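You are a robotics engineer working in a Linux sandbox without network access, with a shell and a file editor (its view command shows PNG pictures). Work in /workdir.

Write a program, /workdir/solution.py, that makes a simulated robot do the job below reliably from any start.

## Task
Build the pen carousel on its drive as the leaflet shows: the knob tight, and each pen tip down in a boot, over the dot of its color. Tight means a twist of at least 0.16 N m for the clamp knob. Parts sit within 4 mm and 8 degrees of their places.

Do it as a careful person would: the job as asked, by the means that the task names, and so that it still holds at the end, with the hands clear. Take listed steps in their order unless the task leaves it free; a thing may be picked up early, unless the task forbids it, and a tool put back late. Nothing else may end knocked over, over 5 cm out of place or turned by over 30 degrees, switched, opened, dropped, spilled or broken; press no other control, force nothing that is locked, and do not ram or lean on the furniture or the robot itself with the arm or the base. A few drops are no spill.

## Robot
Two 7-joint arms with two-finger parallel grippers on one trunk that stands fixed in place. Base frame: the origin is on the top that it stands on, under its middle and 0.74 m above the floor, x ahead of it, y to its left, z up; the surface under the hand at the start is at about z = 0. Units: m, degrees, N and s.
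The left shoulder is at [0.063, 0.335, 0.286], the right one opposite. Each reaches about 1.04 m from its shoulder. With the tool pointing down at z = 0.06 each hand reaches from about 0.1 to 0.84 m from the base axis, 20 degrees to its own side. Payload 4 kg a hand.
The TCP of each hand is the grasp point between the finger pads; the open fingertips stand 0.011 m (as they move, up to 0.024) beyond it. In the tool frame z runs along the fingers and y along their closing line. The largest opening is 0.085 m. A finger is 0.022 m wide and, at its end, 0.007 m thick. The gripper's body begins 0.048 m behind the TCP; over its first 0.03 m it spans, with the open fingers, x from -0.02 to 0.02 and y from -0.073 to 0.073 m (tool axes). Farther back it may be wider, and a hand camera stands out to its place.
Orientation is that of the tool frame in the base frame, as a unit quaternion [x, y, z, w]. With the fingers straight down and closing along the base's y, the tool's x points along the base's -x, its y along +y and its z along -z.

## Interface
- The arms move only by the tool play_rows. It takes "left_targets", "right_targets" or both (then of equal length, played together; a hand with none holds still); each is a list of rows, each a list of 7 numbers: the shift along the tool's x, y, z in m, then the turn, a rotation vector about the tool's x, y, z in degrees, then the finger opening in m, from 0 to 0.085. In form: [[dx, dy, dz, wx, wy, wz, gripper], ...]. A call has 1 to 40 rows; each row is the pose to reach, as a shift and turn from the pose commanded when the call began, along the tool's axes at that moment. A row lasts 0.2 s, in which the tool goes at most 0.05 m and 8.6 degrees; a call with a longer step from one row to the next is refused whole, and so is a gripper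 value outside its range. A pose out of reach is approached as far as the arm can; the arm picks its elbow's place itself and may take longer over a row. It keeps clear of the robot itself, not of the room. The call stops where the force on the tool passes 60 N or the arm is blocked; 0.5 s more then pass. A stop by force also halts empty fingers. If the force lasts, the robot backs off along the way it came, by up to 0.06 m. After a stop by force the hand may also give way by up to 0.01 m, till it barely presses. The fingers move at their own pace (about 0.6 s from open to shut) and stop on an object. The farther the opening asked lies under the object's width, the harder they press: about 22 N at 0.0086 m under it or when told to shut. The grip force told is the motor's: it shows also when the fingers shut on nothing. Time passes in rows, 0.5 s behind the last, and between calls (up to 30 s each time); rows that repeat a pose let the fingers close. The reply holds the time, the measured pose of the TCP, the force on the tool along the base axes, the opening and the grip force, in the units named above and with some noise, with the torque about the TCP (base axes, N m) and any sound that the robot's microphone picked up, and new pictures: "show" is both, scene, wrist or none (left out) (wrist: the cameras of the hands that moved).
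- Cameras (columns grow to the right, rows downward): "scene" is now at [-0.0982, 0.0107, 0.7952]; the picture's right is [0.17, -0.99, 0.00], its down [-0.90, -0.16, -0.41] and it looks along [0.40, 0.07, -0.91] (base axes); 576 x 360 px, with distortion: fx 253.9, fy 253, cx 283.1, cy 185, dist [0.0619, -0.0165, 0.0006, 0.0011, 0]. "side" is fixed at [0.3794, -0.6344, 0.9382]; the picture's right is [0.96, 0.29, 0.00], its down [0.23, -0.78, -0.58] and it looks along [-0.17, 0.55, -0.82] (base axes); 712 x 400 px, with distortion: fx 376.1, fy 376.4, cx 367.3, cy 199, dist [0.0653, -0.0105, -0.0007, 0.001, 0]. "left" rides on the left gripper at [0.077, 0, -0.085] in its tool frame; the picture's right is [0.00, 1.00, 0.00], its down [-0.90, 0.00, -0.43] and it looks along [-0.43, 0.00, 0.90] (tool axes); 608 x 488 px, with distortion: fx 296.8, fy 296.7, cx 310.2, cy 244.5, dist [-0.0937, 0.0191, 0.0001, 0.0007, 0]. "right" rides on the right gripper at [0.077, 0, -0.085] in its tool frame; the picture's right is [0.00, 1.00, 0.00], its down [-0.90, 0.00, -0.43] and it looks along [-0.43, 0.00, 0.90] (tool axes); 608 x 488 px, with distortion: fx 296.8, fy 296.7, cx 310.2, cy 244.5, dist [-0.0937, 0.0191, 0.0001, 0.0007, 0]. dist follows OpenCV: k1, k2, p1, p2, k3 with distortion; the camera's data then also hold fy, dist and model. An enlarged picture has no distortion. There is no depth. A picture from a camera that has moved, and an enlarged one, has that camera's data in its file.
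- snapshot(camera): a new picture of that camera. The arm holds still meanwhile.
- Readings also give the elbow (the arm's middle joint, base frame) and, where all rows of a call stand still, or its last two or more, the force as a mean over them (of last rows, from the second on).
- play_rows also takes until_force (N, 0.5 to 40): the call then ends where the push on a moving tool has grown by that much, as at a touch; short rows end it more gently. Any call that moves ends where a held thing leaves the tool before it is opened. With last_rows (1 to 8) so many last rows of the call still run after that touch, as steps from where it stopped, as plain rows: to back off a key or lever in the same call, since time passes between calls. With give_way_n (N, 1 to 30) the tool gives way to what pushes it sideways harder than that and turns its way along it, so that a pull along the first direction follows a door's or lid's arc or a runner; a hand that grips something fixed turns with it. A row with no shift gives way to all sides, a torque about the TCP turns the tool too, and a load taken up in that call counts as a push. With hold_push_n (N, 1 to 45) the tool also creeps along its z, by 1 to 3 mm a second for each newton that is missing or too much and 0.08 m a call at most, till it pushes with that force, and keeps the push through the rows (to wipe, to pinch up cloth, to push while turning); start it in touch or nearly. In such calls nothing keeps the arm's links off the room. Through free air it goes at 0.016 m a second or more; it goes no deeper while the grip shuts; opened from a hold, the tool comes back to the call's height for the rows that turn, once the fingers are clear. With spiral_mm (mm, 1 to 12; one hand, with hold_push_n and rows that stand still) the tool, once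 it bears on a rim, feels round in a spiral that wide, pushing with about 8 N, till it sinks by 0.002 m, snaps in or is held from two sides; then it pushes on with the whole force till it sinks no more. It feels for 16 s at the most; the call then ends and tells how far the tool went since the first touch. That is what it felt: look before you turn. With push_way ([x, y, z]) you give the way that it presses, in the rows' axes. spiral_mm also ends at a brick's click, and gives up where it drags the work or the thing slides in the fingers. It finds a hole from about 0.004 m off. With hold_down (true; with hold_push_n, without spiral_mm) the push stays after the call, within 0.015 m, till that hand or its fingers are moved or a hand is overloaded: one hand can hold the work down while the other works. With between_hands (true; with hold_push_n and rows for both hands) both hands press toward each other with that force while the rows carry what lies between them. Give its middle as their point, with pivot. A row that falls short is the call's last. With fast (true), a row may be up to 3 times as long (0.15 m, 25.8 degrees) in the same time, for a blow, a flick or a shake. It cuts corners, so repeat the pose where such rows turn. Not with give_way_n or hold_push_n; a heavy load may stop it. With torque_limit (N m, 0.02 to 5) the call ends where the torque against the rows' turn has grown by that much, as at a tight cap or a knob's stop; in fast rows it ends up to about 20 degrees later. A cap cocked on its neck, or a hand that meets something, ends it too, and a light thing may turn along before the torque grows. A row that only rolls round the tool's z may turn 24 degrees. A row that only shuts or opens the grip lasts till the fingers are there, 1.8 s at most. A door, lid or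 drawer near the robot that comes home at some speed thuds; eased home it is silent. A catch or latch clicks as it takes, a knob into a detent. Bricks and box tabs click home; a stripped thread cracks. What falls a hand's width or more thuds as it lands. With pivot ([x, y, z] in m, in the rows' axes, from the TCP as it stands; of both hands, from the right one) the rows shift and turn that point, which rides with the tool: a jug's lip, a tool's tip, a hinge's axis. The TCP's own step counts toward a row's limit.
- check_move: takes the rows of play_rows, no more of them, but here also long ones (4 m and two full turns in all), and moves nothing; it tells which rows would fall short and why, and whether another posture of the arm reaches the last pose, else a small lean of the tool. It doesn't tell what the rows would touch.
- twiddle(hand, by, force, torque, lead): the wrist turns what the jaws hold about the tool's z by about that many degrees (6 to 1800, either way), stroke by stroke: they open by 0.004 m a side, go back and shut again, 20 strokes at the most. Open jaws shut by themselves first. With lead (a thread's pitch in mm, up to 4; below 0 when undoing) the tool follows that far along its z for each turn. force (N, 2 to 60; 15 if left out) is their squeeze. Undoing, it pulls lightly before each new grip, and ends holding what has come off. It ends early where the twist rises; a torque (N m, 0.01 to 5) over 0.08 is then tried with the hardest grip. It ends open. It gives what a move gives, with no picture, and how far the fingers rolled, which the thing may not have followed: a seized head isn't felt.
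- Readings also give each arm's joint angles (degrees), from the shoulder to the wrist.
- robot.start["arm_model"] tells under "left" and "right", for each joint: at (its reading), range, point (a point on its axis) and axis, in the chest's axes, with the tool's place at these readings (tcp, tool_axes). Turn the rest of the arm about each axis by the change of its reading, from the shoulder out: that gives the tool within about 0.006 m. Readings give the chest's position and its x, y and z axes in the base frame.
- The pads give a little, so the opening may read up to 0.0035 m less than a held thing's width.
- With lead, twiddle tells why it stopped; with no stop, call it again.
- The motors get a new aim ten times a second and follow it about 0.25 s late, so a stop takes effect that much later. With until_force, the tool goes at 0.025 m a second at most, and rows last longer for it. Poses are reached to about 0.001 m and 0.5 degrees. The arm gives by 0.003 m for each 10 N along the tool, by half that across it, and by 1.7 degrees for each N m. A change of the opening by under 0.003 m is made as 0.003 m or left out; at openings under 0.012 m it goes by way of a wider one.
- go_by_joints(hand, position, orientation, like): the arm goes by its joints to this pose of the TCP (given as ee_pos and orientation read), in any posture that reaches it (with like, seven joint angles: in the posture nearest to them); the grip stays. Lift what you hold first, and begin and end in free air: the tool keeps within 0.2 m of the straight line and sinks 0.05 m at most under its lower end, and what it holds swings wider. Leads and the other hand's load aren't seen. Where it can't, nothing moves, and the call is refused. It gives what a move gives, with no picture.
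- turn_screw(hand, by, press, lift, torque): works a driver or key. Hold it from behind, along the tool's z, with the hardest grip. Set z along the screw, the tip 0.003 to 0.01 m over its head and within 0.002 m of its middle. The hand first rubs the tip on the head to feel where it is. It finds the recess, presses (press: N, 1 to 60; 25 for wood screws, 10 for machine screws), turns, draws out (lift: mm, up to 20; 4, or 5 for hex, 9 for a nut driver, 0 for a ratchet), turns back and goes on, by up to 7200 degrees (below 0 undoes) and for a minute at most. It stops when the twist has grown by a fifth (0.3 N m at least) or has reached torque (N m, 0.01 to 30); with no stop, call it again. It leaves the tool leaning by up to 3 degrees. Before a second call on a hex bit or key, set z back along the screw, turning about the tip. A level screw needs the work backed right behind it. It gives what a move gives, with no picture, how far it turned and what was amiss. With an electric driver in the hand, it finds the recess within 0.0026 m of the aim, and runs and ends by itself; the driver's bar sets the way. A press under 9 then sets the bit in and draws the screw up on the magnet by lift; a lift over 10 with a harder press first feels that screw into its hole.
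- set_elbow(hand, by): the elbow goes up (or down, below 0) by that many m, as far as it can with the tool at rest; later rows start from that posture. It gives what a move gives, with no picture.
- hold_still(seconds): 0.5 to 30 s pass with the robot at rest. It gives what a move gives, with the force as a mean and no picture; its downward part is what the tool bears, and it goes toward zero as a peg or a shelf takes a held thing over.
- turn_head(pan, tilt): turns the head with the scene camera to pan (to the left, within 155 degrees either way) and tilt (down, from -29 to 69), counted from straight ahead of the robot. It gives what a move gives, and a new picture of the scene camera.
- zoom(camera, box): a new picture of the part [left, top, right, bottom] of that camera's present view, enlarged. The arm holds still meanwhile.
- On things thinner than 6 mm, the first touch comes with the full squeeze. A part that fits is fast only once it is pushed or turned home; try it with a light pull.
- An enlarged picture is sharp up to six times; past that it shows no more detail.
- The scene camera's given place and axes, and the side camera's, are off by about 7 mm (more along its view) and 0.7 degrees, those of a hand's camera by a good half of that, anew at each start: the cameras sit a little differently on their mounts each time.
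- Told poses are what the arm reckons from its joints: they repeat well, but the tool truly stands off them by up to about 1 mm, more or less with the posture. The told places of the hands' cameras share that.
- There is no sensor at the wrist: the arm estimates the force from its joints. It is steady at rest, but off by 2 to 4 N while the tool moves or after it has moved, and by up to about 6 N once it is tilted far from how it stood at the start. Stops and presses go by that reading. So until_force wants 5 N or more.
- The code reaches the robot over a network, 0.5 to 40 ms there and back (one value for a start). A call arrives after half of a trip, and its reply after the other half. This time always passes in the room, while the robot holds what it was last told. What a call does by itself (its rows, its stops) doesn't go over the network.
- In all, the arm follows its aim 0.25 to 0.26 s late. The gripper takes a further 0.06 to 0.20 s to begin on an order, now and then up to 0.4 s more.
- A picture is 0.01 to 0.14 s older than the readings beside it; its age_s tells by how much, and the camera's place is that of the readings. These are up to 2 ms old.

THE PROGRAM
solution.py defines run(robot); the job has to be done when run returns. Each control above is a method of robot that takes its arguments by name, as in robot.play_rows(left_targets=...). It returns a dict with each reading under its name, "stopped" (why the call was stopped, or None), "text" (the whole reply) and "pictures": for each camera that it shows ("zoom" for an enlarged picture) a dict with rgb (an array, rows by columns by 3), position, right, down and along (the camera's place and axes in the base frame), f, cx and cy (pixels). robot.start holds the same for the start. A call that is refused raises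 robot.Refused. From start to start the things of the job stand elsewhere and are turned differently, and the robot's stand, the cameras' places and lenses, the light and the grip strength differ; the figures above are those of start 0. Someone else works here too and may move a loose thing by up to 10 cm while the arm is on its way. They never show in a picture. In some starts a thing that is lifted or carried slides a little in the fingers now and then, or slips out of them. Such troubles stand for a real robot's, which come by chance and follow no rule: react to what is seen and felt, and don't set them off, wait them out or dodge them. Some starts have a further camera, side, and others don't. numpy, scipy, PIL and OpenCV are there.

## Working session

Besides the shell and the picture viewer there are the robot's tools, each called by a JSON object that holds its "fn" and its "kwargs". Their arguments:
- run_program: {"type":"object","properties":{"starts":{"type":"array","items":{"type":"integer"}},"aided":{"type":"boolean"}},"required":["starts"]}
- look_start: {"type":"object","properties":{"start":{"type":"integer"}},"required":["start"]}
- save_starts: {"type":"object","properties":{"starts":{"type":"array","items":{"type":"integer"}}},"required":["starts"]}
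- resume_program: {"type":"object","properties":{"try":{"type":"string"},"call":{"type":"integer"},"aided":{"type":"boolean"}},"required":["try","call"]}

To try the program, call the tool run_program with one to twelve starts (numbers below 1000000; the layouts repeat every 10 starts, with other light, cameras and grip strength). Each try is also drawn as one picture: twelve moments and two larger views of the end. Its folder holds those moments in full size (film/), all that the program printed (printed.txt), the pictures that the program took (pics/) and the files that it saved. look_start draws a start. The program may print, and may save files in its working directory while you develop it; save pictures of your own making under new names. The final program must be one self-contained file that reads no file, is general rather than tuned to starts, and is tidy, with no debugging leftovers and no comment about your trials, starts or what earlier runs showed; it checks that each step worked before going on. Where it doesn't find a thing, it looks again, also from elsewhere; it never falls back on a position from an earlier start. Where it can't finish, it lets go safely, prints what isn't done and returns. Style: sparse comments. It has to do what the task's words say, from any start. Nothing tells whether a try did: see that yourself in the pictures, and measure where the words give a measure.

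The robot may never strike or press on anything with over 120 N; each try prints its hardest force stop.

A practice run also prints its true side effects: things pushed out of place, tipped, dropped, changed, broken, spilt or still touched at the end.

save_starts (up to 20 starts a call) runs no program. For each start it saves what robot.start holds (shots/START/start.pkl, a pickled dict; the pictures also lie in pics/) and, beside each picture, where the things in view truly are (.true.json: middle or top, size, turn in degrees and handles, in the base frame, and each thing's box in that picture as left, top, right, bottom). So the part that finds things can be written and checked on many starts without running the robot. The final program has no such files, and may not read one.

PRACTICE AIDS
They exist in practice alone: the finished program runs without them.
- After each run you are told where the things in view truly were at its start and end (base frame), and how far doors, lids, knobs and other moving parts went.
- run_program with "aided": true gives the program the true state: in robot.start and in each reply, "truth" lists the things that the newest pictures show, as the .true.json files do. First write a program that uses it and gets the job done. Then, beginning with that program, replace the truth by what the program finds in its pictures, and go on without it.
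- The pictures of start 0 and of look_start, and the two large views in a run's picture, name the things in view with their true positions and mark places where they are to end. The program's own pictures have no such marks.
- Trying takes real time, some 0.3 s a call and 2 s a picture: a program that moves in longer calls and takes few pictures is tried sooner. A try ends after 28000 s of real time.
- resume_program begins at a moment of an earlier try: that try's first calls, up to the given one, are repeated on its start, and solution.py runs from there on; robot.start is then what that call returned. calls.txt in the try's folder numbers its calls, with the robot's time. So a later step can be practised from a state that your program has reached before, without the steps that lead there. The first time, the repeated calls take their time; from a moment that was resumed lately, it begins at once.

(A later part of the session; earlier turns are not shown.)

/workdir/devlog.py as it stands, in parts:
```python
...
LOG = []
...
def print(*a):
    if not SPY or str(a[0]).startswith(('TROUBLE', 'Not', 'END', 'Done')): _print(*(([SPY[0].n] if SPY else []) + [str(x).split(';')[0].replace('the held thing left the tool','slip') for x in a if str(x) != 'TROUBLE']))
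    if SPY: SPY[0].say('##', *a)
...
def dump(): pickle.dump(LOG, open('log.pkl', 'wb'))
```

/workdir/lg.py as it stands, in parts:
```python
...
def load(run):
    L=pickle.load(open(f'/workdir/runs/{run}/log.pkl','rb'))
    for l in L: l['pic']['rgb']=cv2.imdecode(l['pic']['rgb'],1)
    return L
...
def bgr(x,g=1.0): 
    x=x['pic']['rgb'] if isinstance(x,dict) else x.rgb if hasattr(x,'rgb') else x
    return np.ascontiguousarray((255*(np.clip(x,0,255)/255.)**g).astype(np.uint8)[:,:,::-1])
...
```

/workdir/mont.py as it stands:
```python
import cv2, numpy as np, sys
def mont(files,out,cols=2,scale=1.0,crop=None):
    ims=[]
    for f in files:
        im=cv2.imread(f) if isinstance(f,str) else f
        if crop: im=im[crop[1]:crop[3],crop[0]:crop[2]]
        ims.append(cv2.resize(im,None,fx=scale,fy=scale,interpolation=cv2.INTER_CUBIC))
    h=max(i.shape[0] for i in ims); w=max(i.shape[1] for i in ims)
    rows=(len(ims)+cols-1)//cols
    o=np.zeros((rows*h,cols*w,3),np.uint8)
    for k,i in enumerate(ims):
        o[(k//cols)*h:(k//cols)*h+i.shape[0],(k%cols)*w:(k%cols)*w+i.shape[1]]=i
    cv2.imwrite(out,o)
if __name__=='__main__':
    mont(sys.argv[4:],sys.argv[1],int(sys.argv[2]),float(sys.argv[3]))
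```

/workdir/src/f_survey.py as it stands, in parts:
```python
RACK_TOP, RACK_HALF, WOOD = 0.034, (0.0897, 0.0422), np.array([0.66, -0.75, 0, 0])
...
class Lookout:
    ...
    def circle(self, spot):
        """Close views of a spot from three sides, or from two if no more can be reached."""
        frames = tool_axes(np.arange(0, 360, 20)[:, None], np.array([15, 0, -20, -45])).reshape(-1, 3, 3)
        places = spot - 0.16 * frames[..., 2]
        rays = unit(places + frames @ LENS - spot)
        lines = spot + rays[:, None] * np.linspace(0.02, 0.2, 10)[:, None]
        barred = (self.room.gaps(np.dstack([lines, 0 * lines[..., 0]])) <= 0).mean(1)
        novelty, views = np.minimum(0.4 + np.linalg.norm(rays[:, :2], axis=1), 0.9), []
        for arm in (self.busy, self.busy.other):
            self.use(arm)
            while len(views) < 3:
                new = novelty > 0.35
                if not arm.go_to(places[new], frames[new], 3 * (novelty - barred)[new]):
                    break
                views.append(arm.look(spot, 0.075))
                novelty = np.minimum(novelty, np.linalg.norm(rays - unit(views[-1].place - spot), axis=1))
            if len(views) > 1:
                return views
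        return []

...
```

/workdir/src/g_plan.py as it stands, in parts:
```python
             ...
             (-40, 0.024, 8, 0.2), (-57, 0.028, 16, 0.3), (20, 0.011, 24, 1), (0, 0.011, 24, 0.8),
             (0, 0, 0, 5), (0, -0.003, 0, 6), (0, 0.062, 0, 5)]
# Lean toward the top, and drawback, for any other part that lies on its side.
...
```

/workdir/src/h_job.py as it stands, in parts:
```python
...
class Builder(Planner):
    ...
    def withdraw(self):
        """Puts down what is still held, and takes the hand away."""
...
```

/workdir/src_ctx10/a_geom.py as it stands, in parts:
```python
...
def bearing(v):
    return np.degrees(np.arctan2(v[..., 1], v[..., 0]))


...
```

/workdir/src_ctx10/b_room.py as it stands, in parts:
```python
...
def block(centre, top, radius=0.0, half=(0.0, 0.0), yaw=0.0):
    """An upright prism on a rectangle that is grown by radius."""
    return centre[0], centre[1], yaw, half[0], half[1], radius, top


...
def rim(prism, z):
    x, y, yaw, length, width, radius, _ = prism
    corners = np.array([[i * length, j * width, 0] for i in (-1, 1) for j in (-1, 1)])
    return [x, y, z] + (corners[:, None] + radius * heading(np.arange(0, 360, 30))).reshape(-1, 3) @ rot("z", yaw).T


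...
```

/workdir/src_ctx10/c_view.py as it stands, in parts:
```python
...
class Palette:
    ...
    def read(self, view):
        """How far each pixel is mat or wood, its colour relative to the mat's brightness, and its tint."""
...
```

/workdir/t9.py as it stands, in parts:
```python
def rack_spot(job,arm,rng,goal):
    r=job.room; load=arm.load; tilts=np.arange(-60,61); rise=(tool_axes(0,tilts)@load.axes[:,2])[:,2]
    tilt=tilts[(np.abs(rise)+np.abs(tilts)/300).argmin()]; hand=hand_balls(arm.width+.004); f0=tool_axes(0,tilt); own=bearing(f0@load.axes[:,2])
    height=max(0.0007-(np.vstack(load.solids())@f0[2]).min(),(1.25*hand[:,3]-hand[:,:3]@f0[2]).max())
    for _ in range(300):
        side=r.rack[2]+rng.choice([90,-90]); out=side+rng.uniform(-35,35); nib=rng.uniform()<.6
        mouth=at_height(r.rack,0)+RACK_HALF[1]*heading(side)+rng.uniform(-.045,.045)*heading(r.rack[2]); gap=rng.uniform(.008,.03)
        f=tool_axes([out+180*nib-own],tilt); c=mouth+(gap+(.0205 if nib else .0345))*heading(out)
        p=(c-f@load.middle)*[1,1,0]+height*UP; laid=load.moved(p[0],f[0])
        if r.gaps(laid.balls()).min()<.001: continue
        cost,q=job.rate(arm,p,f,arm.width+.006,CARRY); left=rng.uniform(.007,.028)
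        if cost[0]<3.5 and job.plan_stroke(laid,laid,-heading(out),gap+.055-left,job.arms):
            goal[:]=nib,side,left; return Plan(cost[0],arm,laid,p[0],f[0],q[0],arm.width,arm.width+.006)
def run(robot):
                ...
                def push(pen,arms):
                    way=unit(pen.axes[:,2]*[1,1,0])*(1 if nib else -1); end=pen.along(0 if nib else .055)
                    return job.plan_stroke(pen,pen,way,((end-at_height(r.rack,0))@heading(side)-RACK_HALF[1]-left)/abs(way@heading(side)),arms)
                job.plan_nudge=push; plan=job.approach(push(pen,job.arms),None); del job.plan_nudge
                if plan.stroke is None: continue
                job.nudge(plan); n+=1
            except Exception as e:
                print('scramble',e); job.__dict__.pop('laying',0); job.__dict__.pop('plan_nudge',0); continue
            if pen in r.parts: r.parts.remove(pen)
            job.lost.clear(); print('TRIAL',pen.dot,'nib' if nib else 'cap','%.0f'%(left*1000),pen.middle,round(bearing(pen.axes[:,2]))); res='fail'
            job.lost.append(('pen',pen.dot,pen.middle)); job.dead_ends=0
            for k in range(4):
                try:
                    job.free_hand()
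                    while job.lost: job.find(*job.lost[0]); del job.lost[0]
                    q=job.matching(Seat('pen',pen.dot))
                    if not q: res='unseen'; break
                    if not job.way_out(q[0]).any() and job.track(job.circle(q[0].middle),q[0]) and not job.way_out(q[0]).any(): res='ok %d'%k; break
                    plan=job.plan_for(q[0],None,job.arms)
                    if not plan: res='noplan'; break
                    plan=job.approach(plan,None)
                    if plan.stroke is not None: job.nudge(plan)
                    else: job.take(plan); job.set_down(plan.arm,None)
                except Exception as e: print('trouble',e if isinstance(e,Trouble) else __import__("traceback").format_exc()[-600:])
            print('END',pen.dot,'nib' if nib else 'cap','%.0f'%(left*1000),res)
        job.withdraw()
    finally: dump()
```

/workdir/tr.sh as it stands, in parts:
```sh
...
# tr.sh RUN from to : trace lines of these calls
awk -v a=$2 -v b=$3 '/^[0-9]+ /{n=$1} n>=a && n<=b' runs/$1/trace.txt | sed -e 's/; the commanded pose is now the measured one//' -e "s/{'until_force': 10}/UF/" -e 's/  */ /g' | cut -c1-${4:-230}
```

{"fn": "run_program", "kwargs": {"starts": [129,121,124,127], "aided": true}}

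```text
start 129: the program ran to its end; ended at 760 s after 361 calls; force stops 0; side effects: none; picture: runs/033_start129/film.png
truly, at the start (base frame, m): carousel wheel middle [0.466, 0.274, 0.012], turned -86.0 degrees; rubber boot middle [0.253, 0.186, 0.01], turned -47.0 degrees; rubber boot middle [0.433, 0.078, 0.01], turned -55.0 degrees; rubber boot middle [0.353, 0.104, 0.01], turned 38.0 degrees; rubber boot middle [0.295, 0.3, 0.01], turned 9.0 degrees; rubber boot middle [0.287, -0.126, 0.01], turned 14.0 degrees; rubber boot middle [0.358, -0.177, 0.01], turned -98.0 degrees; rubber boot middle [0.213, 0.114, 0.01], turned -35.0 degrees; rubber boot middle [0.201, 0.016, 0.01], turned 41.0 degrees; spacer sleeve middle [0.42, 0.157, 0.009], turned -129.0 degrees; pen guide middle [0.452, -0.418, 0.01], turned -63.0 degrees; black plotter pen middle [0.212, -0.374, 0.008], turned -74.0 degrees; red plotter pen middle [0.374, -0.124, 0.008], turned 52.0 degrees; green plotter pen middle [0.409, -0.073, 0.008], turned 154.0 degrees; blue plotter pen middle [0.481, -0.131, 0.008], turned -21.0 degrees; purple plotter pen middle [0.136, -0.219, 0.008], turned -90.0 degrees
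truly, at the end (base frame, m): carousel wheel middle [0.466, 0.274, 0.012], turned -86.0 degrees; rubber boot middle [0.253, 0.186, 0.01], turned -47.0 degrees; rubber boot middle [0.433, 0.078, 0.01], turned -55.0 degrees; rubber boot middle [0.353, 0.104, 0.01], turned 38.0 degrees; rubber boot middle [0.295, 0.3, 0.01], turned 9.0 degrees; rubber boot middle [0.287, -0.126, 0.01], turned 14.0 degrees; rubber boot middle [0.358, -0.177, 0.01], turned -98.0 degrees; rubber boot middle [0.213, 0.114, 0.01], turned -35.0 degrees; rubber boot middle [0.201, 0.016, 0.01], turned 41.0 degrees; spacer sleeve middle [0.42, 0.157, 0.009], turned -129.0 degrees; pen guide middle [0.452, -0.418, 0.01], turned -63.0 degrees; black plotter pen middle [0.212, -0.374, 0.008], turned -74.0 degrees; red plotter pen middle [0.298, -0.268, 0.007], turned 92.0 degrees; green plotter pen middle [0.409, -0.073, 0.008], turned 154.0 degrees; blue plotter pen middle [0.293, -0.481, 0.008], turned 104.0 degrees; purple plotter pen middle [0.241, -0.248, 0.009], turned -53.0 degrees
72 END 1 nib 13 noplan
103 END 0 cap 17 noplan
185 END 5 cap 8 noplan
284 END 7 cap 21 fail
359 END 3 nib 16 noplan

start 121: the program ran to its end; ended at 995 s after 513 calls; force stops 0; side effects: none; picture: runs/033_start121/film.png
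truly, at the start (base frame, m): carousel wheel middle [0.416, 0.243, 0.012], turned -17.0 degrees; rubber boot middle [0.169, 0.156, 0.01], turned -105.0 degrees; rubber boot middle [0.112, 0.211, 0.01], turned -127.0 degrees; rubber boot middle [0.383, 0.049, 0.01], turned 162.0 degrees; rubber boot middle [0.209, 0.309, 0.01], turned 144.0 degrees; rubber boot middle [0.281, -0.126, 0.01], turned 162.0 degrees; rubber boot middle [0.358, 0.393, 0.01], turned 50.0 degrees; rubber boot middle [0.244, 0.217, 0.01], turned 157.0 degrees; rubber boot middle [0.111, 0.066, 0.01], turned -14.0 degrees; spacer sleeve middle [0.411, 0.005, 0.009], turned -43.0 degrees; pen guide middle [0.238, -0.403, 0.01], turned 131.0 degrees; black plotter pen middle [0.155, -0.094, 0.008], turned 88.0 degrees; red plotter pen middle [0.319, -0.243, 0.008], turned -88.0 degrees; green plotter pen middle [0.012, -0.219, 0.008], turned 154.0 degrees; blue plotter pen middle [0.401, -0.041, 0.008], turned -98.0 degrees; purple plotter pen middle [0.289, -0.188, 0.008], turned -59.0 degrees
truly, at the end (base frame, m): carousel wheel middle [0.416, 0.243, 0.012], turned -17.0 degrees; rubber boot middle [0.169, 0.156, 0.01], turned -105.0 degrees; rubber boot middle [0.112, 0.211, 0.01], turned -127.0 degrees; rubber boot middle [0.383, 0.049, 0.01], turned 162.0 degrees; rubber boot middle [0.209, 0.309, 0.01], turned 144.0 degrees; rubber boot middle [0.281, -0.126, 0.01], turned 162.0 degrees; rubber boot middle [0.358, 0.393, 0.01], turned 50.0 degrees; rubber boot middle [0.244, 0.217, 0.01], turned 157.0 degrees; rubber boot middle [0.111, 0.066, 0.01], turned -14.0 degrees; spacer sleeve middle [0.411, 0.005, 0.009], turned -43.0 degrees; pen guide middle [0.238, -0.403, 0.01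], turned 131.0 degrees; black plotter pen middle [0.155, -0.094, 0.008], turned 88.0 degrees; red plotter pen middle [0.2, -0.234, 0.008], turned 177.0 degrees; green plotter pen middle [0.012, -0.219, 0.008], turned 154.0 degrees; blue plotter pen middle [0.254, -0.246, 0.007], turned 98.0 degrees; purple plotter pen middle [0.238, -0.229, 0.008], turned 76.0 degrees
126 END 5 nib 9 noplan
180 END 1 nib 15 ok 1
356 END 7 nib 16 fail
435 END 0 nib 11 unseen
512 END 2 nib 12 unseen

start 124: the program ran to its end; ended at 494 s after 221 calls; force stops 0; side effects: none; picture: runs/033_start124/film.png
truly, at the start (base frame, m): carousel wheel middle [0.352, 0.257, 0.012], turned 7.0 degrees; rubber boot middle [0.402, 0.028, 0.01], turned -6.0 degrees; rubber boot middle [0.142, 0.118, 0.01], turned -35.0 degrees; rubber boot middle [0.408, 0.118, 0.01], turned 2.0 degrees; rubber boot middle [0.183, -0.086, 0.01], turned -161.0 degrees; rubber boot middle [0.374, -0.215, 0.01], turned -140.0 degrees; rubber boot middle [0.338, 0.091, 0.01], turned 144.0 degrees; rubber boot middle [0.265, 0.092, 0.01], turned -130.0 degrees; rubber boot middle [0.339, 0.139, 0.01], turned 11.0 degrees; spacer sleeve middle [0.496, -0.04, 0.009], turned 176.0 degrees; pen guide middle [0.374, -0.329, 0.01], turned 172.0 degrees; black plotter pen middle [0.487, -0.227, 0.008], turned -127.0 degrees; red plotter pen middle [0.209, -0.213, 0.008], turned 120.0 degrees; green plotter pen middle [0.154, -0.302, 0.008], turned 94.0 degrees; blue plotter pen middle [0.133, -0.015, 0.008], turned 148.0 degrees; purple plotter pen middle [0.33, -0.42, 0.008], turned 87.0 degrees
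truly, at the end (base frame, m): carousel wheel middle [0.352, 0.257, 0.012], turned 7.0 degrees; rubber boot middle [0.402, 0.028, 0.01], turned -6.0 degrees; rubber boot middle [0.142, 0.118, 0.01], turned -35.0 degrees; rubber boot middle [0.408, 0.118, 0.01], turned 2.0 degrees; rubber boot middle [0.183, -0.086, 0.01], turned -161.0 degrees; rubber boot middle [0.374, -0.215, 0.01], turned -140.0 degrees; rubber boot middle [0.338, 0.091, 0.01], turned 144.0 degrees; rubber boot middle [0.265, 0.092, 0.01], turned -130.0 degrees; rubber boot middle [0.339, 0.139, 0.01], turned 11.0 degrees; spacer sleeve middle [0.496, -0.04, 0.009], turned 176.0 degrees; pen guide middle [0.374, -0.329, 0.01], turned 172.0 degrees; black plotter pen middle [0.487, -0.212, 0.008], turned -120.0 degrees; red plotter pen middle [0.155, -0.184, 0.008], turned -117.0 degrees; green plotter pen middle [0.205, 0.218, 0.008], turned 59.0 degrees; blue plotter pen middle [0.144, -0.006, 0.008], turned 146.0 degrees; purple plotter pen middle [0.202, -0.336, 0.007], turned 95.0 degrees
113 END 5 cap 16 ok 1
152 END 0 nib 10 ok 0

start 127: the program ran to its end; ended at 672 s after 269 calls; force stops 0; side effects: none; picture: runs/033_start127/film.png
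truly, at the start (base frame, m): carousel wheel middle [0.399, 0.086, 0.012], turned -165.0 degrees; rubber boot middle [0.253, 0.246, 0.01], turned 8.0 degrees; rubber boot middle [0.475, -0.06, 0.01], turned -89.0 degrees; rubber boot middle [0.235, 0.048, 0.01], turned 130.0 degrees; rubber boot middle [0.127, 0.039, 0.01], turned -14.0 degrees; rubber boot middle [0.415, -0.202, 0.01], turned 59.0 degrees; rubber boot middle [0.446, -0.022, 0.01], turned 20.0 degrees; rubber boot middle [0.305, 0.194, 0.01], turned -176.0 degrees; rubber boot middle [0.439, 0.222, 0.01], turned 179.0 degrees; spacer sleeve middle [0.345, -0.203, 0.009], turned 18.0 degrees; pen guide middle [0.348, -0.295, 0.01], turned 179.0 degrees; black plotter pen middle [0.379, -0.068, 0.008], turned 50.0 degrees; red plotter pen middle [0.135, -0.159, 0.008], turned 90.0 degrees; green plotter pen middle [0.124, -0.046, 0.008], turned 124.0 degrees; blue plotter pen middle [0.018, -0.103, 0.008], turned -58.0 degrees; purple plotter pen middle [0.184, -0.422, 0.007], turned 90.0 degrees
truly, at the end (base frame, m): carousel wheel middle [0.399, 0.086, 0.012], turned -165.0 degrees; rubber boot middle [0.253, 0.246, 0.01], turned 8.0 degrees; rubber boot middle [0.475, -0.06, 0.01], turned -89.0 degrees; rubber boot middle [0.235, 0.048, 0.01], turned 130.0 degrees; rubber boot middle [0.127, 0.039, 0.01], turned -14.0 degrees; rubber boot middle [0.415, -0.202, 0.01], turned 59.0 degrees; rubber boot middle [0.446, -0.022, 0.01], turned 20.0 degrees; rubber boot middle [0.305, 0.194, 0.01], turned -176.0 degrees; rubber boot middle [0.439, 0.222, 0.01], turned 179.0 degrees; spacer sleeve middle [0.345, -0.203, 0.009], turned 18.0 degrees; pen guide middle [0.368, -0.293, 0.01], turned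 -179.0 degrees; black plotter pen middle [0.392, 0.411, 0.008], turned 180.0 degrees; red plotter pen middle [0.441, 0.321, 0.008], turned 180.0 degrees; green plotter pen middle [0.176, 0.157, 0.008], turned 36.0 degrees; blue plotter pen middle [0.327, 0.334, 0.008], turned 31.0 degrees; purple plotter pen middle [0.184, -0.422, 0.007], turned 90.0 degrees
110 END 3 nib 25 fail
190 END 7 nib 15 ok 2
254 END 6 nib 12 ok 1
```

```bash
cd /workdir && for s in 129 121 124 127; do echo "== $s"; awk '/^[0-9]+ /{n=$1; if($2=="zoom")z=$NF} /^## TRIAL/{on=1} on && /^##/ && !/colour \[/ {print n"#"z $0} /^## END/{on=0}' runs/033_start$s/trace.txt | sed -e 's/  */ /g' -e 's/## //' -e 's/ open .*//' | cut -c1-135; done | head -120
```

```text
== 129
63#21TRIAL 1 nib 13 [ 0.2533 -0.2826 0.0082] -21
72#25hunt pen 1 [ 0.2262 -0.272 0.01 ] 3
72#25locate pen [ 0.2313 -0.2813 0.0086] [ 0.28 -0.95 0.12] support 0.91 colour 0.50
72#25sticking [ 0.2314 -0.2814] -73 40 0.88; [ 0.2314 -0.2814] -73 61 0.87; [ 0.2314 -0.2815] 105 58 0.75;
72#25END 1 nib 13 noplan
93#28TRIAL 0 cap 17 [ 0.2437 -0.2582 0.0082] -171
103#32hunt pen 0 [ 0.2227 -0.2604 0.01 ] 3
103#32locate pen [ 0.2362 -0.2512 0.0086] [-0.74 -0.65 -0.16] support 0.87 colour 0.54
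103#32sticking [ 0.2363 -0.2513] -138 21 0.89; [ 0.2363 -0.2514] -139 21 0.88; [ 0.2363 -0.2512] -139 16 0.86;
103#32END 0 cap 17 noplan
125#35TRIAL 5 cap 8 [ 0.3079 -0.2649 0.0082] -7
134#39hunt pen 5 [ 0.3278 -0.2685 0.01 ] 3
134#39locate pen [ 0.3095 -0.3307 0.1092] [-0.02 0.41 -0.91] support 0.50 colour 0.37
134#39sticking [ 0.3081 -0.2656] -9 29 0.47; [ 0.3079 -0.2653] -11 30 0.46; [ 0.308 -0.2665] -3 29 0.45;
152#48hunt pen 5 [0.3565 0.0297 0.01 ] 3
152#48locate pen [0.3633 0.0243 0.024 ] [-0.08 0.49 0.87] support 0.41 colour 0.44
172#57hunt pen 5 [ 0.3233 -0.2297 0.008 ] 3
172#57locate pen [ 0.3738 -0.2333 0.104 ] [0.51 0.5 0.7 ] support 0.48 colour 0.35
172#57sticking [ 0.3268 -0.2817] 92 39 0.30; [ 0.3268 -0.2879] -88 39 0.28; [ 0.3266 -0.2833] 88 40 0.28;
178#60hunt pen 5 [ 0.323 -0.3097 0.008 ] 3
178#60locate pen [ 0.321 -0.2676 0.016 ] [ 0.08 0. -1. ] support 0.42 colour 0.43
178#60sticking [ 0.3083 -0.2665] -1 32 0.51; [ 0.3126 -0.2593] -36 32 0.32; [ 0.3179 -0.2802] 67 35 0.31;
185#63hunt pen 5 [ 0.2289 -0.2294 0.008 ] 3
185#63locate pen [ 0.2567 -0.2043 0.0269] [ 0.19 -0.01 0.98] support 0.48 colour 0.35
185#63sticking [ 0.2358 -0.2512] -141 3 0.95; [ 0.2358 -0.2513] -139 2 0.94; [ 0.2481 -0.244 ] 28 2 0.90;
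185#63END 5 cap 8 noplan
208#66TRIAL 7 cap 21 [ 0.319 -0.2903 0.0082] 26
217#70hunt pen 7 [ 0.3296 -0.2872 0.01 ] 3
217#70locate pen [ 0.3198 -0.2901 0.0093] [0.88 0.45 0.15] support 0.71 colour 0.54
217#70sticking [ 0.32 -0.2896] 26 63 0.65; [ 0.32 -0.2896] 26 62 0.64; [ 0.32 -0.2895] 26 58 0.63;
248#85hunt pen 7 [ 0.323 -0.3097 0.008 ] 3
248#85locate pen [ 0.3197 -0.2897 0.0099] [0.9 0.44 0.03] support 0.72 colour 0.52
248#85sticking [ 0.3202 -0.2896] 26 68 0.70; [ 0.3202 -0.2896] 26 71 0.70; [ 0.3201 -0.2896] 26 71 0.69;
251#86track pen [-0.9093 -0.5974 0. ] 0.72 0.72 
251#86take pen 7 right cost 2.4 [ 0.3192 -0.2902 0.0082] 0.012 0.019 0
253#86trouble the fingers didn't get down to the blue pen
257#87track pen [ 1.3072 0.2152 -0. ] 0.92 0.92 
257#87take pen 7 left cost 2.7 [ 0.3206 -0.29 0.0082] 0.012 0.019 0
259#87trouble the fingers didn't get down to the blue pen
263#88track pen [ 2.4843 -5.0015 -0. ] 0.24 0.38 
263#88trouble the blue pen isn't where it was
272#92hunt pen 7 [ 0.3323 -0.2967 0.01 ] 3
272#92locate pen [ 0.3204 -0.2976 0.0086] [0.96 0.23 0.18] support 0.73 colour 0.58
272#92sticking [ 0.3204 -0.2976] 13 79 0.72; [ 0.3205 -0.2976] 14 75 0.64; [ 0.3206 -0.2975] 14 78 0.63;
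274#93track pen [0.5648 0.1108 0. ] 0.94 0.94 
274#93take pen 7 right cost 1.0 [ 0.3209 -0.2975 0.0082] 0.012 0.024 0
279#93lay [ 0.3 -0.48 0.0089] cost 0.4
284#93END 7 cap 21 fail
308#96TRIAL 3 nib 16 [ 0.3026 -0.3009 0.0082] 156
342#112hunt pen 3 [ 0.323 -0.3097 0.008 ] 3
342#112locate pen [ 0.3049 -0.3158 0.0128] [ 0.7 0.48 -0.52] support 0.61 colour 0.35
342#112sticking [ 0.3241 -0.2817] 103 65 0.32; [ 0.3235 -0.3086] 55 40 0.30; [ 0.3252 -0.2805] 96 66 0.29;
349#115hunt pen 3 [ 0.3233 -0.2297 0.008 ] 3
349#115locate pen [ 0.3094 -0.1908 0.0449] [ 0.25 0.48 -0.84] support 0.28 colour 0.35
349#115sticking [ 0.3232 -0.2817] 100 62 0.30; [ 0.3243 -0.2812] 105 57 0.29; [ 0.326 -0.2815] 87 57 0.29;
355#118hunt pen 3 [ 0.2286 -0.3094 0.008 ] 3
355#118locate pen [ 0.3121 -0.2855 0.0344] [-0.01 -1. 0.02] support 0.42 colour 0.35
355#118sticking [ 0.2787 -0.3581] -86 4 0.74; [ 0.2787 -0.3582] -85 4 0.73; [ 0.2789 -0.358 ] -86 4 0.73;
358#119track pen [ 5.148 2.8261 -0. ] 0.59 0.72 
358#119trouble a pen has another colour than it seemed
359#119END 3 nib 16 noplan
== 121
64#21TRIAL 5 nib 9 [ 0.2443 -0.243 0.0082] -156
75#25hunt pen 5 [ 0.0842 -0.1491 0.01 ] 3
75#25locate pen [ 0.1398 -0.2317 0.0895] [0.04 0.09 1. ] support 0.41 colour 0.35
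94#34hunt pen 5 [0.3042 0.0803 0.01 ] 3
94#34locate pen [0.3128 0.0718 0.0218] [0.45 0.05 0.89] support 0.38 colour 0.46
114#43hunt pen 5 [ 0.2727 -0.2612 0.008 ] 3
114#43locate pen [ 0.2014 -0.2857 0.0253] [ 0.22 -0.12 0.97] support 0.59 colour 0.35
114#43sticking [ 0.2484 -0.2484] -141 5 0.53; [ 0.2646 -0.2741] 89 10 0.35; [ 0.2611 -0.2516] 108 6 0.32;
120#46hunt pen 5 [ 0.2728 -0.1812 0.008 ] 3
120#46locate pen [ 0.2524 -0.2266 0.0196] [ 0.99 -0.14 0.05] support 0.46 colour 0.34
120#46sticking [ 0.2667 -0.233 ] -63 8 0.35; [ 0.2638 -0.2313] -55 6 0.33; [ 0.2636 -0.2608] -104 8 0.32;
126#49hunt pen 5 [ 0.1783 -0.2611 0.008 ] 3
126#49locate pen [ 0.1239 -0.1722 0.0392] [ 0.52 -0.06 0.85] support 0.60 colour 0.36
126#49sticking [ 0.2236 -0.3085] 14 3 0.78; [ 0.2153 -0.3118] 173 3 0.77; [ 0.2071 -0.3099] -176 2 0.70;
126#49END 5 nib 9 noplan
151#53TRIAL 1 nib 15 [ 0.2539 -0.2558 0.0082] -148
160#57hunt pen 1 [ 0.2789 -0.2423 0.01 ] 3
160#57locate pen [ 0.2752 -0.241 0.023 ] [ 0.33 0.13 -0.93] support 0.40 colour 0.56
160#57sticking [ 0.2666 -0.2482] -147 73 0.74; [ 0.2702 -0.2472] 39 73 0.42; [ 0.2689 -0.2516] -139 80 0.40;
162#58track pen [0.0162 0.1158 0. ] 0.82 0.82 
162#58take pen 1 right cost 5.9 [ 0.2666 -0.2481 0.0082] 0.0055 0.0175 0
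167#58lay [ 0.45 -0.39 0.0089] cost 0.7
180#61track pen [-0.1844 3.3481 -0. ] 0.78 0.78 
180#61END 1 nib 15 ok 1
202#64TRIAL 7 nib 16 [ 0.2497 -0.2264 0.0082] -176
223#74hunt pen 7 [ 0.266 -0.2217 0.01 ] 3
223#74locate pen [ 0.2637 -0.2203 0.013 ] [ 0.13 -0.73 0.67] support 0.40 colour 0.33
223#74sticking [ 0.2498 -0.2145] 158 9 0.73; [ 0.25 -0.216] 161 11 0.72; [ 0.2488 -0.2153] 160 9 0.72;
226#75track pen [-2.8954 7.056 0. ] 0.46 0.46 
226#75trouble the blue pen isn't where it was
260#91hunt pen 7 [ 0.2728 -0.1812 0.008 ] 3
260#91locate pen [ 0.2631 -0.2213 0.0114] [-0.21 -0.9 0.38] support 0.45 colour 0.37
260#91sticking [ 0.2502 -0.2148] 159 9 0.72; [ 0.2502 -0.2146] 159 11 0.70; [ 0.2518 -0.21 ] 149 10 0.55;
263#92track pen [ 2.832 -1.924 0. ] 0.44 0.44 
263#92trouble the blue pen isn't where it was
297#108hunt pen 7 [ 0.2728 -0.1812 0.008 ] 3
297#108locate pen [ 0.2637 -0.2203 0.0108] [-0.33 -0.91 0.24] support 0.50 colour 0.35
297#108sticking [ 0.2495 -0.2151] 160 9 0.71; [ 0.2503 -0.2144] 158 11 0.71; [ 0.2466 -0.2203] 172 7 0.65;
300#109track pen [-4.004 -2.2633 0. ] 0.46 0.5 
300#109trouble the blue pen isn't where it was
334#125hunt pen 7 [ 0.2728 -0.1812 0.008 ] 3
334#125locate pen [ 0.3488 -0.2612 0.122 ] [0. 0. 1.] support 0.00 colour 0.35
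334#125sticking [ 0.276 -0.2699] -86 26 0.31; [ 0.2761 -0.2714] 88 26 0.30; [ 0.2741 -0.2686] -81 26 0.28;
340#128hunt pen 7 [ 0.2727 -0.2612 0.008 ] 3
340#128locate pen [ 0.3467 -0.1872 0.114 ] [0. 0. 1.] support 0.00 colour 0.35
340#128sticking [ 0.2505 -0.2158] 161 12 0.69; [ 0.2505 -0.216 ] 161 12 0.68; [ 0.2463 -0.2274] -177 8 0.58;
346#131hunt pen 7 [ 0.1784 -0.1811 0.008 ] 3
346#131locate pen [ 0.0948 -0.2535 0.0417] [-0.18 0.03 0.98] support 0.11 colour 0.35
346#131sticking [ 0.2264 -0.1428] -111 3 0.54; [ 0.2237 -0.1397] -123 3 0.50; [ 0.228 -0.1421] -105 3 0.50;
352#134hunt pen 7 [ 0.1783 -0.2611 0.008 ] 3
352#134locate pen [ 0.1063 -0.3431 0.052 ] [0. 0. 1.] support 0.00 colour 0.35
352#134sticking [ 0.2545 -0.3185] 170 2 0.87; [ 0.2704 -0.319 ] -70 3 0.87; [ 0.2522 -0.318 ] 2 2 0.76;
356#135track pen [-6.4425 0.8049 -0. ] 0.20 0.25 flipped 
356#135trouble the blue pen isn't where it was
356#135END 7 nib 16 fail
382#138TRIAL 0 nib 11 [ 0.2441 -0.2149 0.0082] -177
416#154hunt pen 0 [ 0.2728 -0.1812 0.008 ] 3
```

```bash
cd /workdir && python3 - <<'E'
from lg import *
ims=[]
for run,idx in (('033_start129',(23,24,25,37,38,39)),('033_start129',(68,69,70,110,111,112)),('033_start121',(41,42,43,72,73,74))):
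    L=load(run); ims.append(np.hstack([cv2.resize(bgr(L[i],.6),(250,200),interpolation=cv2.INTER_AREA) for i in idx]))
cv2.imwrite('v/a.png',np.vstack(ims))
E
```

```text
(no output)
```

View /workdir/v/a.png

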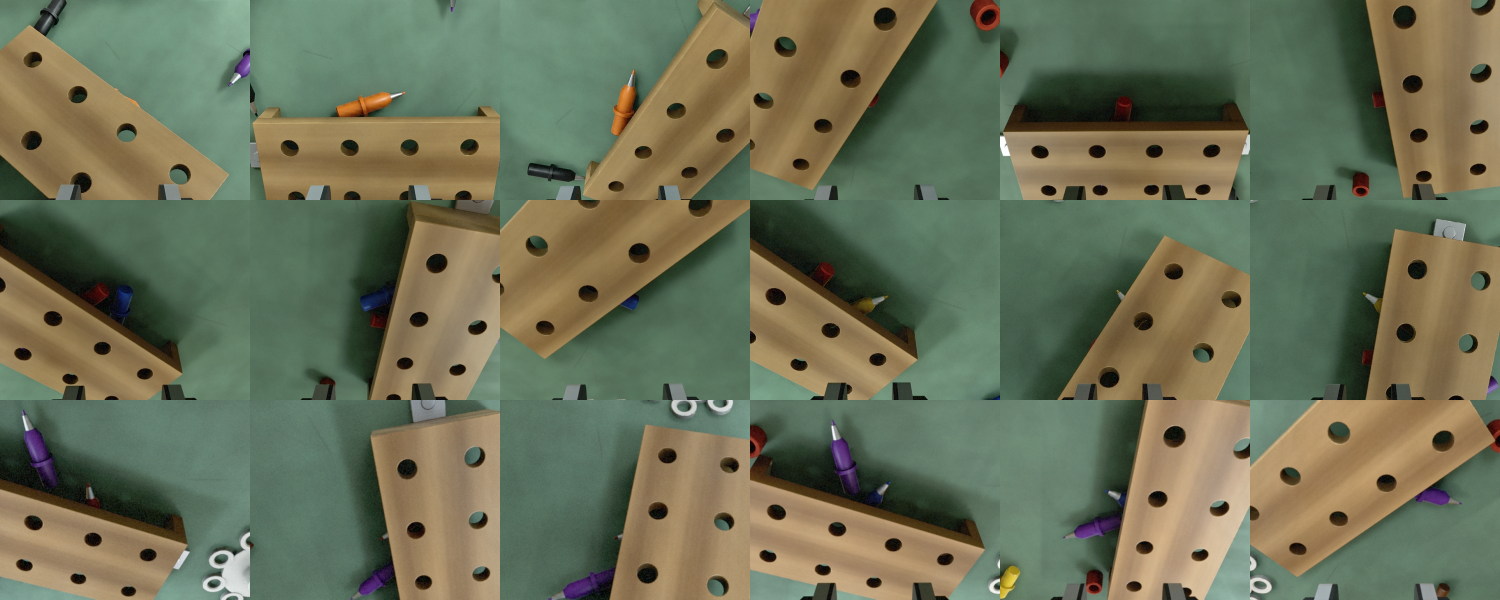

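```bash
cd /workdir && python3 - <<'E'
def sub(f,a,b):
    s=open(f).read(); assert s.count(a)==1,(f,a,s.count(a)); open(f,'w').write(s.replace(a,b))
sub('src/f_survey.py','np.linspace(0.02, 0.2, 10)[:, None]','np.geomspace(0.01, 0.2, 10)[:, None]')
sub('src/g_plan.py','(0, 0, 0, 5), (0, -0.003, 0, 6), (0, 0.062, 0, 5)]','(0, 0, 24, 5), (0, -0.003, 0, 6), (0, 0.062, 24, 5)]')
s=open('t9.py').read()
s=s.replace("side=r.rack[2]+rng.choice([90,-90]); out","k=rng.choice(FREE); side=r.rack[2]+(90,-90)[k%2]; out").replace("rng.uniform(-.045,.045)*heading","(-1,1)[k//2]*rng.uniform(.035,.05)*heading").replace("goal[:]=nib,side,left;","goal[:]=nib,side,left; FREE.remove(k);")
s=s[:s.index("            if pen in r.parts: r.parts.remove(pen)")]+'''            print('TRIAL',pen.dot,'nib' if nib else 'cap','%.0f'%(left*1000),pen.middle,round(bearing(pen.axes[:,2])))
            if pen in r.parts: r.parts.remove(pen)
            done.append(pen)
        rack=r.rack
        for spot in rim(block(rack, 0, 0, (0.04, RACK_HALF[1] + 0.005), rack[2]), 0.008)[::12]:
            i=len(LOG); job.circle(spot); DATA.append((spot,list(range(i,len(LOG)))))
        pickle.dump((DATA,[(p.dot,p.p,p.axes) for p in done],[(p.kind,p.dot,p.p,p.axes) for p in r.parts],robot.truth),open('rack.pkl','wb'))
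        job.withdraw()
    finally: dump()
FREE,DATA,done=[0,1,2,3],[],[]
'''
s=s.replace("or n>=5","or not FREE").replace("rng.uniform(.007,.028)","rng.uniform(.008,.024)")
open('t10.py','w').write(s)
E
./mk.sh t10.py
```

```text
(no output)
```

{"fn": "run_program", "kwargs": {"starts": [129,121,124,123,126,122], "aided": true}}

```text
start 129: the program ran to its end; ended at 443 s after 198 calls; force stops 0; side effects: none; picture: runs/034_start129/film.png
truly, at the start (base frame, m): carousel wheel middle [0.466, 0.274, 0.012], turned -86.0 degrees; rubber boot middle [0.253, 0.186, 0.01], turned -47.0 degrees; rubber boot middle [0.433, 0.078, 0.01], turned -55.0 degrees; rubber boot middle [0.353, 0.104, 0.01], turned 38.0 degrees; rubber boot middle [0.295, 0.3, 0.01], turned 9.0 degrees; rubber boot middle [0.287, -0.126, 0.01], turned 14.0 degrees; rubber boot middle [0.358, -0.177, 0.01], turned -98.0 degrees; rubber boot middle [0.213, 0.114, 0.01], turned -35.0 degrees; rubber boot middle [0.201, 0.016, 0.01], turned 41.0 degrees; spacer sleeve middle [0.42, 0.157, 0.009], turned -129.0 degrees; pen guide middle [0.452, -0.418, 0.01], turned -63.0 degrees; black plotter pen middle [0.212, -0.374, 0.008], turned -74.0 degrees; red plotter pen middle [0.374, -0.124, 0.008], turned 52.0 degrees; green plotter pen middle [0.409, -0.073, 0.008], turned 154.0 degrees; blue plotter pen middle [0.481, -0.131, 0.008], turned -21.0 degrees; purple plotter pen middle [0.136, -0.219, 0.008], turned -90.0 degrees
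truly, at the end (base frame, m): carousel wheel middle [0.466, 0.274, 0.012], turned -86.0 degrees; rubber boot middle [0.253, 0.186, 0.01], turned -47.0 degrees; rubber boot middle [0.433, 0.078, 0.01], turned -55.0 degrees; rubber boot middle [0.353, 0.104, 0.01], turned 38.0 degrees; rubber boot middle [0.295, 0.3, 0.01], turned 9.0 degrees; rubber boot middle [0.287, -0.126, 0.01], turned 14.0 degrees; rubber boot middle [0.358, -0.177, 0.01], turned -98.0 degrees; rubber boot middle [0.213, 0.114, 0.01], turned -35.0 degrees; rubber boot middle [0.201, 0.016, 0.01], turned 41.0 degrees; spacer sleeve middle [0.42, 0.157, 0.009], turned -129.0 degrees; pen guide middle [0.452, -0.418, 0.01], turned -63.0 degrees; black plotter pen middle [0.232, -0.309, 0.008], turned -116.0 degrees; red plotter pen middle [0.307, -0.31, 0.007], turned 58.0 degrees; green plotter pen middle [0.409, -0.073, 0.008], turned 154.0 degrees; blue plotter pen middle [0.479, -0.113, 0.008], turned -30.0 degrees; purple plotter pen middle [0.312, -0.235, 0.007], turned 120.0 degrees

start 121: the program ran to its end; ended at 448 s after 197 calls; force stops 0; side effects: none; picture: runs/034_start121/film.png
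truly, at the start (base frame, m): carousel wheel middle [0.416, 0.243, 0.012], turned -17.0 degrees; rubber boot middle [0.169, 0.156, 0.01], turned -105.0 degrees; rubber boot middle [0.112, 0.211, 0.01], turned -127.0 degrees; rubber boot middle [0.383, 0.049, 0.01], turned 162.0 degrees; rubber boot middle [0.209, 0.309, 0.01], turned 144.0 degrees; rubber boot middle [0.281, -0.126, 0.01], turned 162.0 degrees; rubber boot middle [0.358, 0.393, 0.01], turned 50.0 degrees; rubber boot middle [0.244, 0.217, 0.01], turned 157.0 degrees; rubber boot middle [0.111, 0.066, 0.01], turned -14.0 degrees; spacer sleeve middle [0.411, 0.005, 0.009], turned -43.0 degrees; pen guide middle [0.238, -0.403, 0.01], turned 131.0 degrees; black plotter pen middle [0.155, -0.094, 0.008], turned 88.0 degrees; red plotter pen middle [0.319, -0.243, 0.008], turned -88.0 degrees; green plotter pen middle [0.012, -0.219, 0.008], turned 154.0 degrees; blue plotter pen middle [0.401, -0.041, 0.008], turned -98.0 degrees; purple plotter pen middle [0.289, -0.188, 0.008], turned -59.0 degrees
truly, at the end (base frame, m): carousel wheel middle [0.416, 0.243, 0.012], turned -17.0 degrees; rubber boot middle [0.169, 0.156, 0.01], turned -105.0 degrees; rubber boot middle [0.112, 0.211, 0.01], turned -127.0 degrees; rubber boot middle [0.383, 0.049, 0.01], turned 162.0 degrees; rubber boot middle [0.209, 0.309, 0.01], turned 144.0 degrees; rubber boot middle [0.281, -0.126, 0.01], turned 162.0 degrees; rubber boot middle [0.358, 0.393, 0.01], turned 50.0 degrees; rubber boot middle [0.244, 0.217, 0.01], turned 157.0 degrees; rubber boot middle [0.111, 0.066, 0.01], turned -14.0 degrees; spacer sleeve middle [0.411, 0.005, 0.009], turned -43.0 degrees; pen guide middle [0.238, -0.403, 0.01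], turned 131.0 degrees; black plotter pen middle [0.197, -0.261, 0.008], turned -116.0 degrees; red plotter pen middle [0.265, -0.268, 0.008], turned -66.0 degrees; green plotter pen middle [0.012, -0.219, 0.008], turned 154.0 degrees; blue plotter pen middle [0.255, -0.178, 0.008], turned 114.0 degrees; purple plotter pen middle [0.453, -0.414, 0.008], turned -31.0 degrees

start 124: the program ran to its end; ended at 384 s after 174 calls; force stops 0; side effects: none; picture: runs/034_start124/film.png
truly, at the start (base frame, m): carousel wheel middle [0.352, 0.257, 0.012], turned 7.0 degrees; rubber boot middle [0.402, 0.028, 0.01], turned -6.0 degrees; rubber boot middle [0.142, 0.118, 0.01], turned -35.0 degrees; rubber boot middle [0.408, 0.118, 0.01], turned 2.0 degrees; rubber boot middle [0.183, -0.086, 0.01], turned -161.0 degrees; rubber boot middle [0.374, -0.215, 0.01], turned -140.0 degrees; rubber boot middle [0.338, 0.091, 0.01], turned 144.0 degrees; rubber boot middle [0.265, 0.092, 0.01], turned -130.0 degrees; rubber boot middle [0.339, 0.139, 0.01], turned 11.0 degrees; spacer sleeve middle [0.496, -0.04, 0.009], turned 176.0 degrees; pen guide middle [0.374, -0.329, 0.01], turned 172.0 degrees; black plotter pen middle [0.487, -0.227, 0.008], turned -127.0 degrees; red plotter pen middle [0.209, -0.213, 0.008], turned 120.0 degrees; green plotter pen middle [0.154, -0.302, 0.008], turned 94.0 degrees; blue plotter pen middle [0.133, -0.015, 0.008], turned 148.0 degrees; purple plotter pen middle [0.33, -0.42, 0.008], turned 87.0 degrees
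truly, at the end (base frame, m): carousel wheel middle [0.352, 0.257, 0.012], turned 7.0 degrees; rubber boot middle [0.402, 0.028, 0.01], turned -6.0 degrees; rubber boot middle [0.142, 0.118, 0.01], turned -35.0 degrees; rubber boot middle [0.408, 0.118, 0.01], turned 2.0 degrees; rubber boot middle [0.183, -0.086, 0.01], turned -161.0 degrees; rubber boot middle [0.374, -0.215, 0.01], turned -140.0 degrees; rubber boot middle [0.338, 0.091, 0.01], turned 144.0 degrees; rubber boot middle [0.265, 0.092, 0.01], turned -130.0 degrees; rubber boot middle [0.339, 0.139, 0.01], turned 11.0 degrees; spacer sleeve middle [0.496, -0.04, 0.009], turned 176.0 degrees; pen guide middle [0.374, -0.328, 0.01], turned 171.0 degrees; black plotter pen middle [0.487, -0.227, 0.008], turned -127.0 degrees; red plotter pen middle [0.227, -0.339, 0.008], turned -93.0 degrees; green plotter pen middle [0.154, -0.302, 0.008], turned 94.0 degrees; blue plotter pen middle [0.228, -0.26, 0.007], turned 83.0 degrees; purple plotter pen middle [0.314, -0.357, 0.007], turned 50.0 degrees

start 123: the program ran to its end; ended at 336 s after 159 calls; force stops 0; side effects: none; picture: runs/034_start123/film.png
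truly, at the start (base frame, m): carousel wheel middle [0.405, 0.199, 0.012], turned 120.0 degrees; rubber boot middle [0.205, -0.071, 0.01], turned -69.0 degrees; rubber boot middle [0.301, 0.347, 0.01], turned 62.0 degrees; rubber boot middle [0.361, 0.085, 0.01], turned -155.0 degrees; rubber boot middle [0.199, 0.152, 0.01], turned 98.0 degrees; rubber boot middle [0.177, 0.023, 0.01], turned 50.0 degrees; rubber boot middle [0.522, -0.124, 0.01], turned 162.0 degrees; rubber boot middle [0.406, 0.086, 0.01], turned 79.0 degrees; rubber boot middle [0.175, -0.034, 0.01], turned 33.0 degrees; spacer sleeve middle [0.17, -0.339, 0.009], turned -120.0 degrees; pen guide middle [0.464, -0.334, 0.01], turned 136.0 degrees; black plotter pen middle [0.475, -0.042, 0.008], turned 96.0 degrees; red plotter pen middle [0.358, -0.173, 0.008], turned -1.0 degrees; green plotter pen middle [0.322, -0.387, 0.008], turned 129.0 degrees; blue plotter pen middle [0.134, -0.126, 0.008], turned 174.0 degrees; purple plotter pen middle [0.21, -0.416, 0.008], turned 90.0 degrees
truly, at the end (base frame, m): carousel wheel middle [0.405, 0.199, 0.012], turned 120.0 degrees; rubber boot middle [0.205, -0.071, 0.01], turned -69.0 degrees; rubber boot middle [0.301, 0.347, 0.01], turned 62.0 degrees; rubber boot middle [0.361, 0.085, 0.01], turned -155.0 degrees; rubber boot middle [0.199, 0.152, 0.01], turned 98.0 degrees; rubber boot middle [0.177, 0.023, 0.01], turned 50.0 degrees; rubber boot middle [0.522, -0.124, 0.01], turned 162.0 degrees; rubber boot middle [0.406, 0.086, 0.01], turned 79.0 degrees; rubber boot middle [0.175, -0.034, 0.01], turned 33.0 degrees; spacer sleeve middle [0.171, -0.34, 0.009], turned -123.0 degrees; pen guide middle [0.464, -0.334, 0.01], turned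 136.0 degrees; black plotter pen middle [0.475, -0.042, 0.008], turned 96.0 degrees; red plotter pen middle [0.317, -0.31, 0.008], turned -60.0 degrees; green plotter pen middle [0.322, -0.387, 0.008], turned 129.0 degrees; blue plotter pen middle [0.309, -0.217, 0.007], turned -106.0 degrees; purple plotter pen middle [0.242, -0.223, 0.008], turned 106.0 degrees

start 126: the program ran to its end; ended at 437 s after 199 calls; force stops 0; side effects: none; picture: runs/034_start126/film.png
truly, at the start (base frame, m): carousel wheel middle [0.072, 0.164, 0.012], turned -149.0 degrees; rubber boot middle [0.477, -0.162, 0.01], turned 3.0 degrees; rubber boot middle [0.336, 0.13, 0.01], turned 59.0 degrees; rubber boot middle [0.455, 0.221, 0.01], turned 32.0 degrees; rubber boot middle [0.415, 0.115, 0.01], turned 111.0 degrees; rubber boot middle [0.339, -0.295, 0.01], turned -8.0 degrees; rubber boot middle [0.252, 0.111, 0.01], turned -81.0 degrees; rubber boot middle [0.237, 0.172, 0.01], turned -88.0 degrees; rubber boot middle [0.198, -0.013, 0.01], turned -164.0 degrees; spacer sleeve middle [0.382, 0.011, 0.009], turned -56.0 degrees; pen guide middle [0.407, -0.461, 0.01], turned 65.0 degrees; black plotter pen middle [0.336, -0.248, 0.008], turned -73.0 degrees; red plotter pen middle [0.462, -0.091, 0.008], turned 71.0 degrees; green plotter pen middle [0.223, -0.488, 0.007], turned -92.0 degrees; blue plotter pen middle [0.203, 0.039, 0.008], turned 44.0 degrees; purple plotter pen middle [0.479, -0.275, 0.008], turned -28.0 degrees
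truly, at the end (base frame, m): carousel wheel middle [0.072, 0.164, 0.012], turned -149.0 degrees; rubber boot middle [0.477, -0.162, 0.01], turned 3.0 degrees; rubber boot middle [0.336, 0.13, 0.01], turned 59.0 degrees; rubber boot middle [0.455, 0.221, 0.01], turned 32.0 degrees; rubber boot middle [0.415, 0.115, 0.01], turned 111.0 degrees; rubber boot middle [0.333, -0.292, 0.01], turned -30.0 degrees; rubber boot middle [0.252, 0.111, 0.01], turned -81.0 degrees; rubber boot middle [0.237, 0.172, 0.01], turned -88.0 degrees; rubber boot middle [0.198, -0.013, 0.01], turned -164.0 degrees; spacer sleeve middle [0.382, 0.011, 0.009], turned -56.0 degrees; pen guide middle [0.407, -0.461, 0.01], turned 65.0 degrees; black plotter pen middle [0.473, -0.06, 0.008], turned -78.0 degrees; red plotter pen middle [0.443, 0.328, 0.008], turned 150.0 degrees; green plotter pen middle [0.155, -0.487, 0.008], turned -140.0 degrees; blue plotter pen middle [0.321, 0.242, 0.007], turned 115.0 degrees; purple plotter pen middle [0.307, -0.419, 0.007], turned 121.0 degrees

start 122: the program ran to its end; ended at 433 s after 192 calls; force stops 0; side effects: none; picture: runs/034_start122/film.png
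truly, at the start (base frame, m): carousel wheel middle [0.418, 0.095, 0.012], turned 53.0 degrees; rubber boot middle [0.321, 0.219, 0.01], turned -48.0 degrees; rubber boot middle [0.466, -0.138, 0.01], turned -119.0 degrees; rubber boot middle [0.12, 0.231, 0.01], turned 18.0 degrees; rubber boot middle [0.131, 0.032, 0.01], turned -72.0 degrees; rubber boot middle [0.362, 0.27, 0.01], turned -86.0 degrees; rubber boot middle [0.185, -0.185, 0.01], turned 38.0 degrees; rubber boot middle [0.216, 0.107, 0.01], turned -110.0 degrees; rubber boot middle [0.21, 0.048, 0.01], turned -127.0 degrees; spacer sleeve middle [0.018, -0.201, 0.009], turned 18.0 degrees; pen guide middle [0.321, -0.263, 0.01], turned -179.0 degrees; black plotter pen middle [0.37, -0.159, 0.008], turned -32.0 degrees; red plotter pen middle [0.405, -0.083, 0.008], turned -122.0 degrees; green plotter pen middle [0.176, -0.099, 0.008], turned -15.0 degrees; blue plotter pen middle [0.387, -0.358, 0.008], turned -118.0 degrees; purple plotter pen middle [0.342, -0.447, 0.008], turned 165.0 degrees
truly, at the end (base frame, m): carousel wheel middle [0.418, 0.095, 0.012], turned 53.0 degrees; rubber boot middle [0.321, 0.219, 0.01], turned -48.0 degrees; rubber boot middle [0.466, -0.138, 0.01], turned -119.0 degrees; rubber boot middle [0.12, 0.231, 0.01], turned 18.0 degrees; rubber boot middle [0.131, 0.032, 0.01], turned -72.0 degrees; rubber boot middle [0.362, 0.27, 0.01], turned -86.0 degrees; rubber boot middle [0.185, -0.185, 0.01], turned 38.0 degrees; rubber boot middle [0.216, 0.107, 0.01], turned -110.0 degrees; rubber boot middle [0.21, 0.048, 0.01], turned -127.0 degrees; spacer sleeve middle [0.018, -0.201, 0.009], turned 18.0 degrees; pen guide middle [0.321, -0.263, 0.01], turned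 -179.0 degrees; black plotter pen middle [0.448, 0.352, 0.008], turned 179.0 degrees; red plotter pen middle [0.489, 0.237, 0.008], turned -90.0 degrees; green plotter pen middle [0.176, -0.099, 0.008], turned -15.0 degrees; blue plotter pen middle [0.424, -0.458, 0.008], turned -120.0 degrees; purple plotter pen middle [0.26, -0.361, 0.007], turned 100.0 degrees
```

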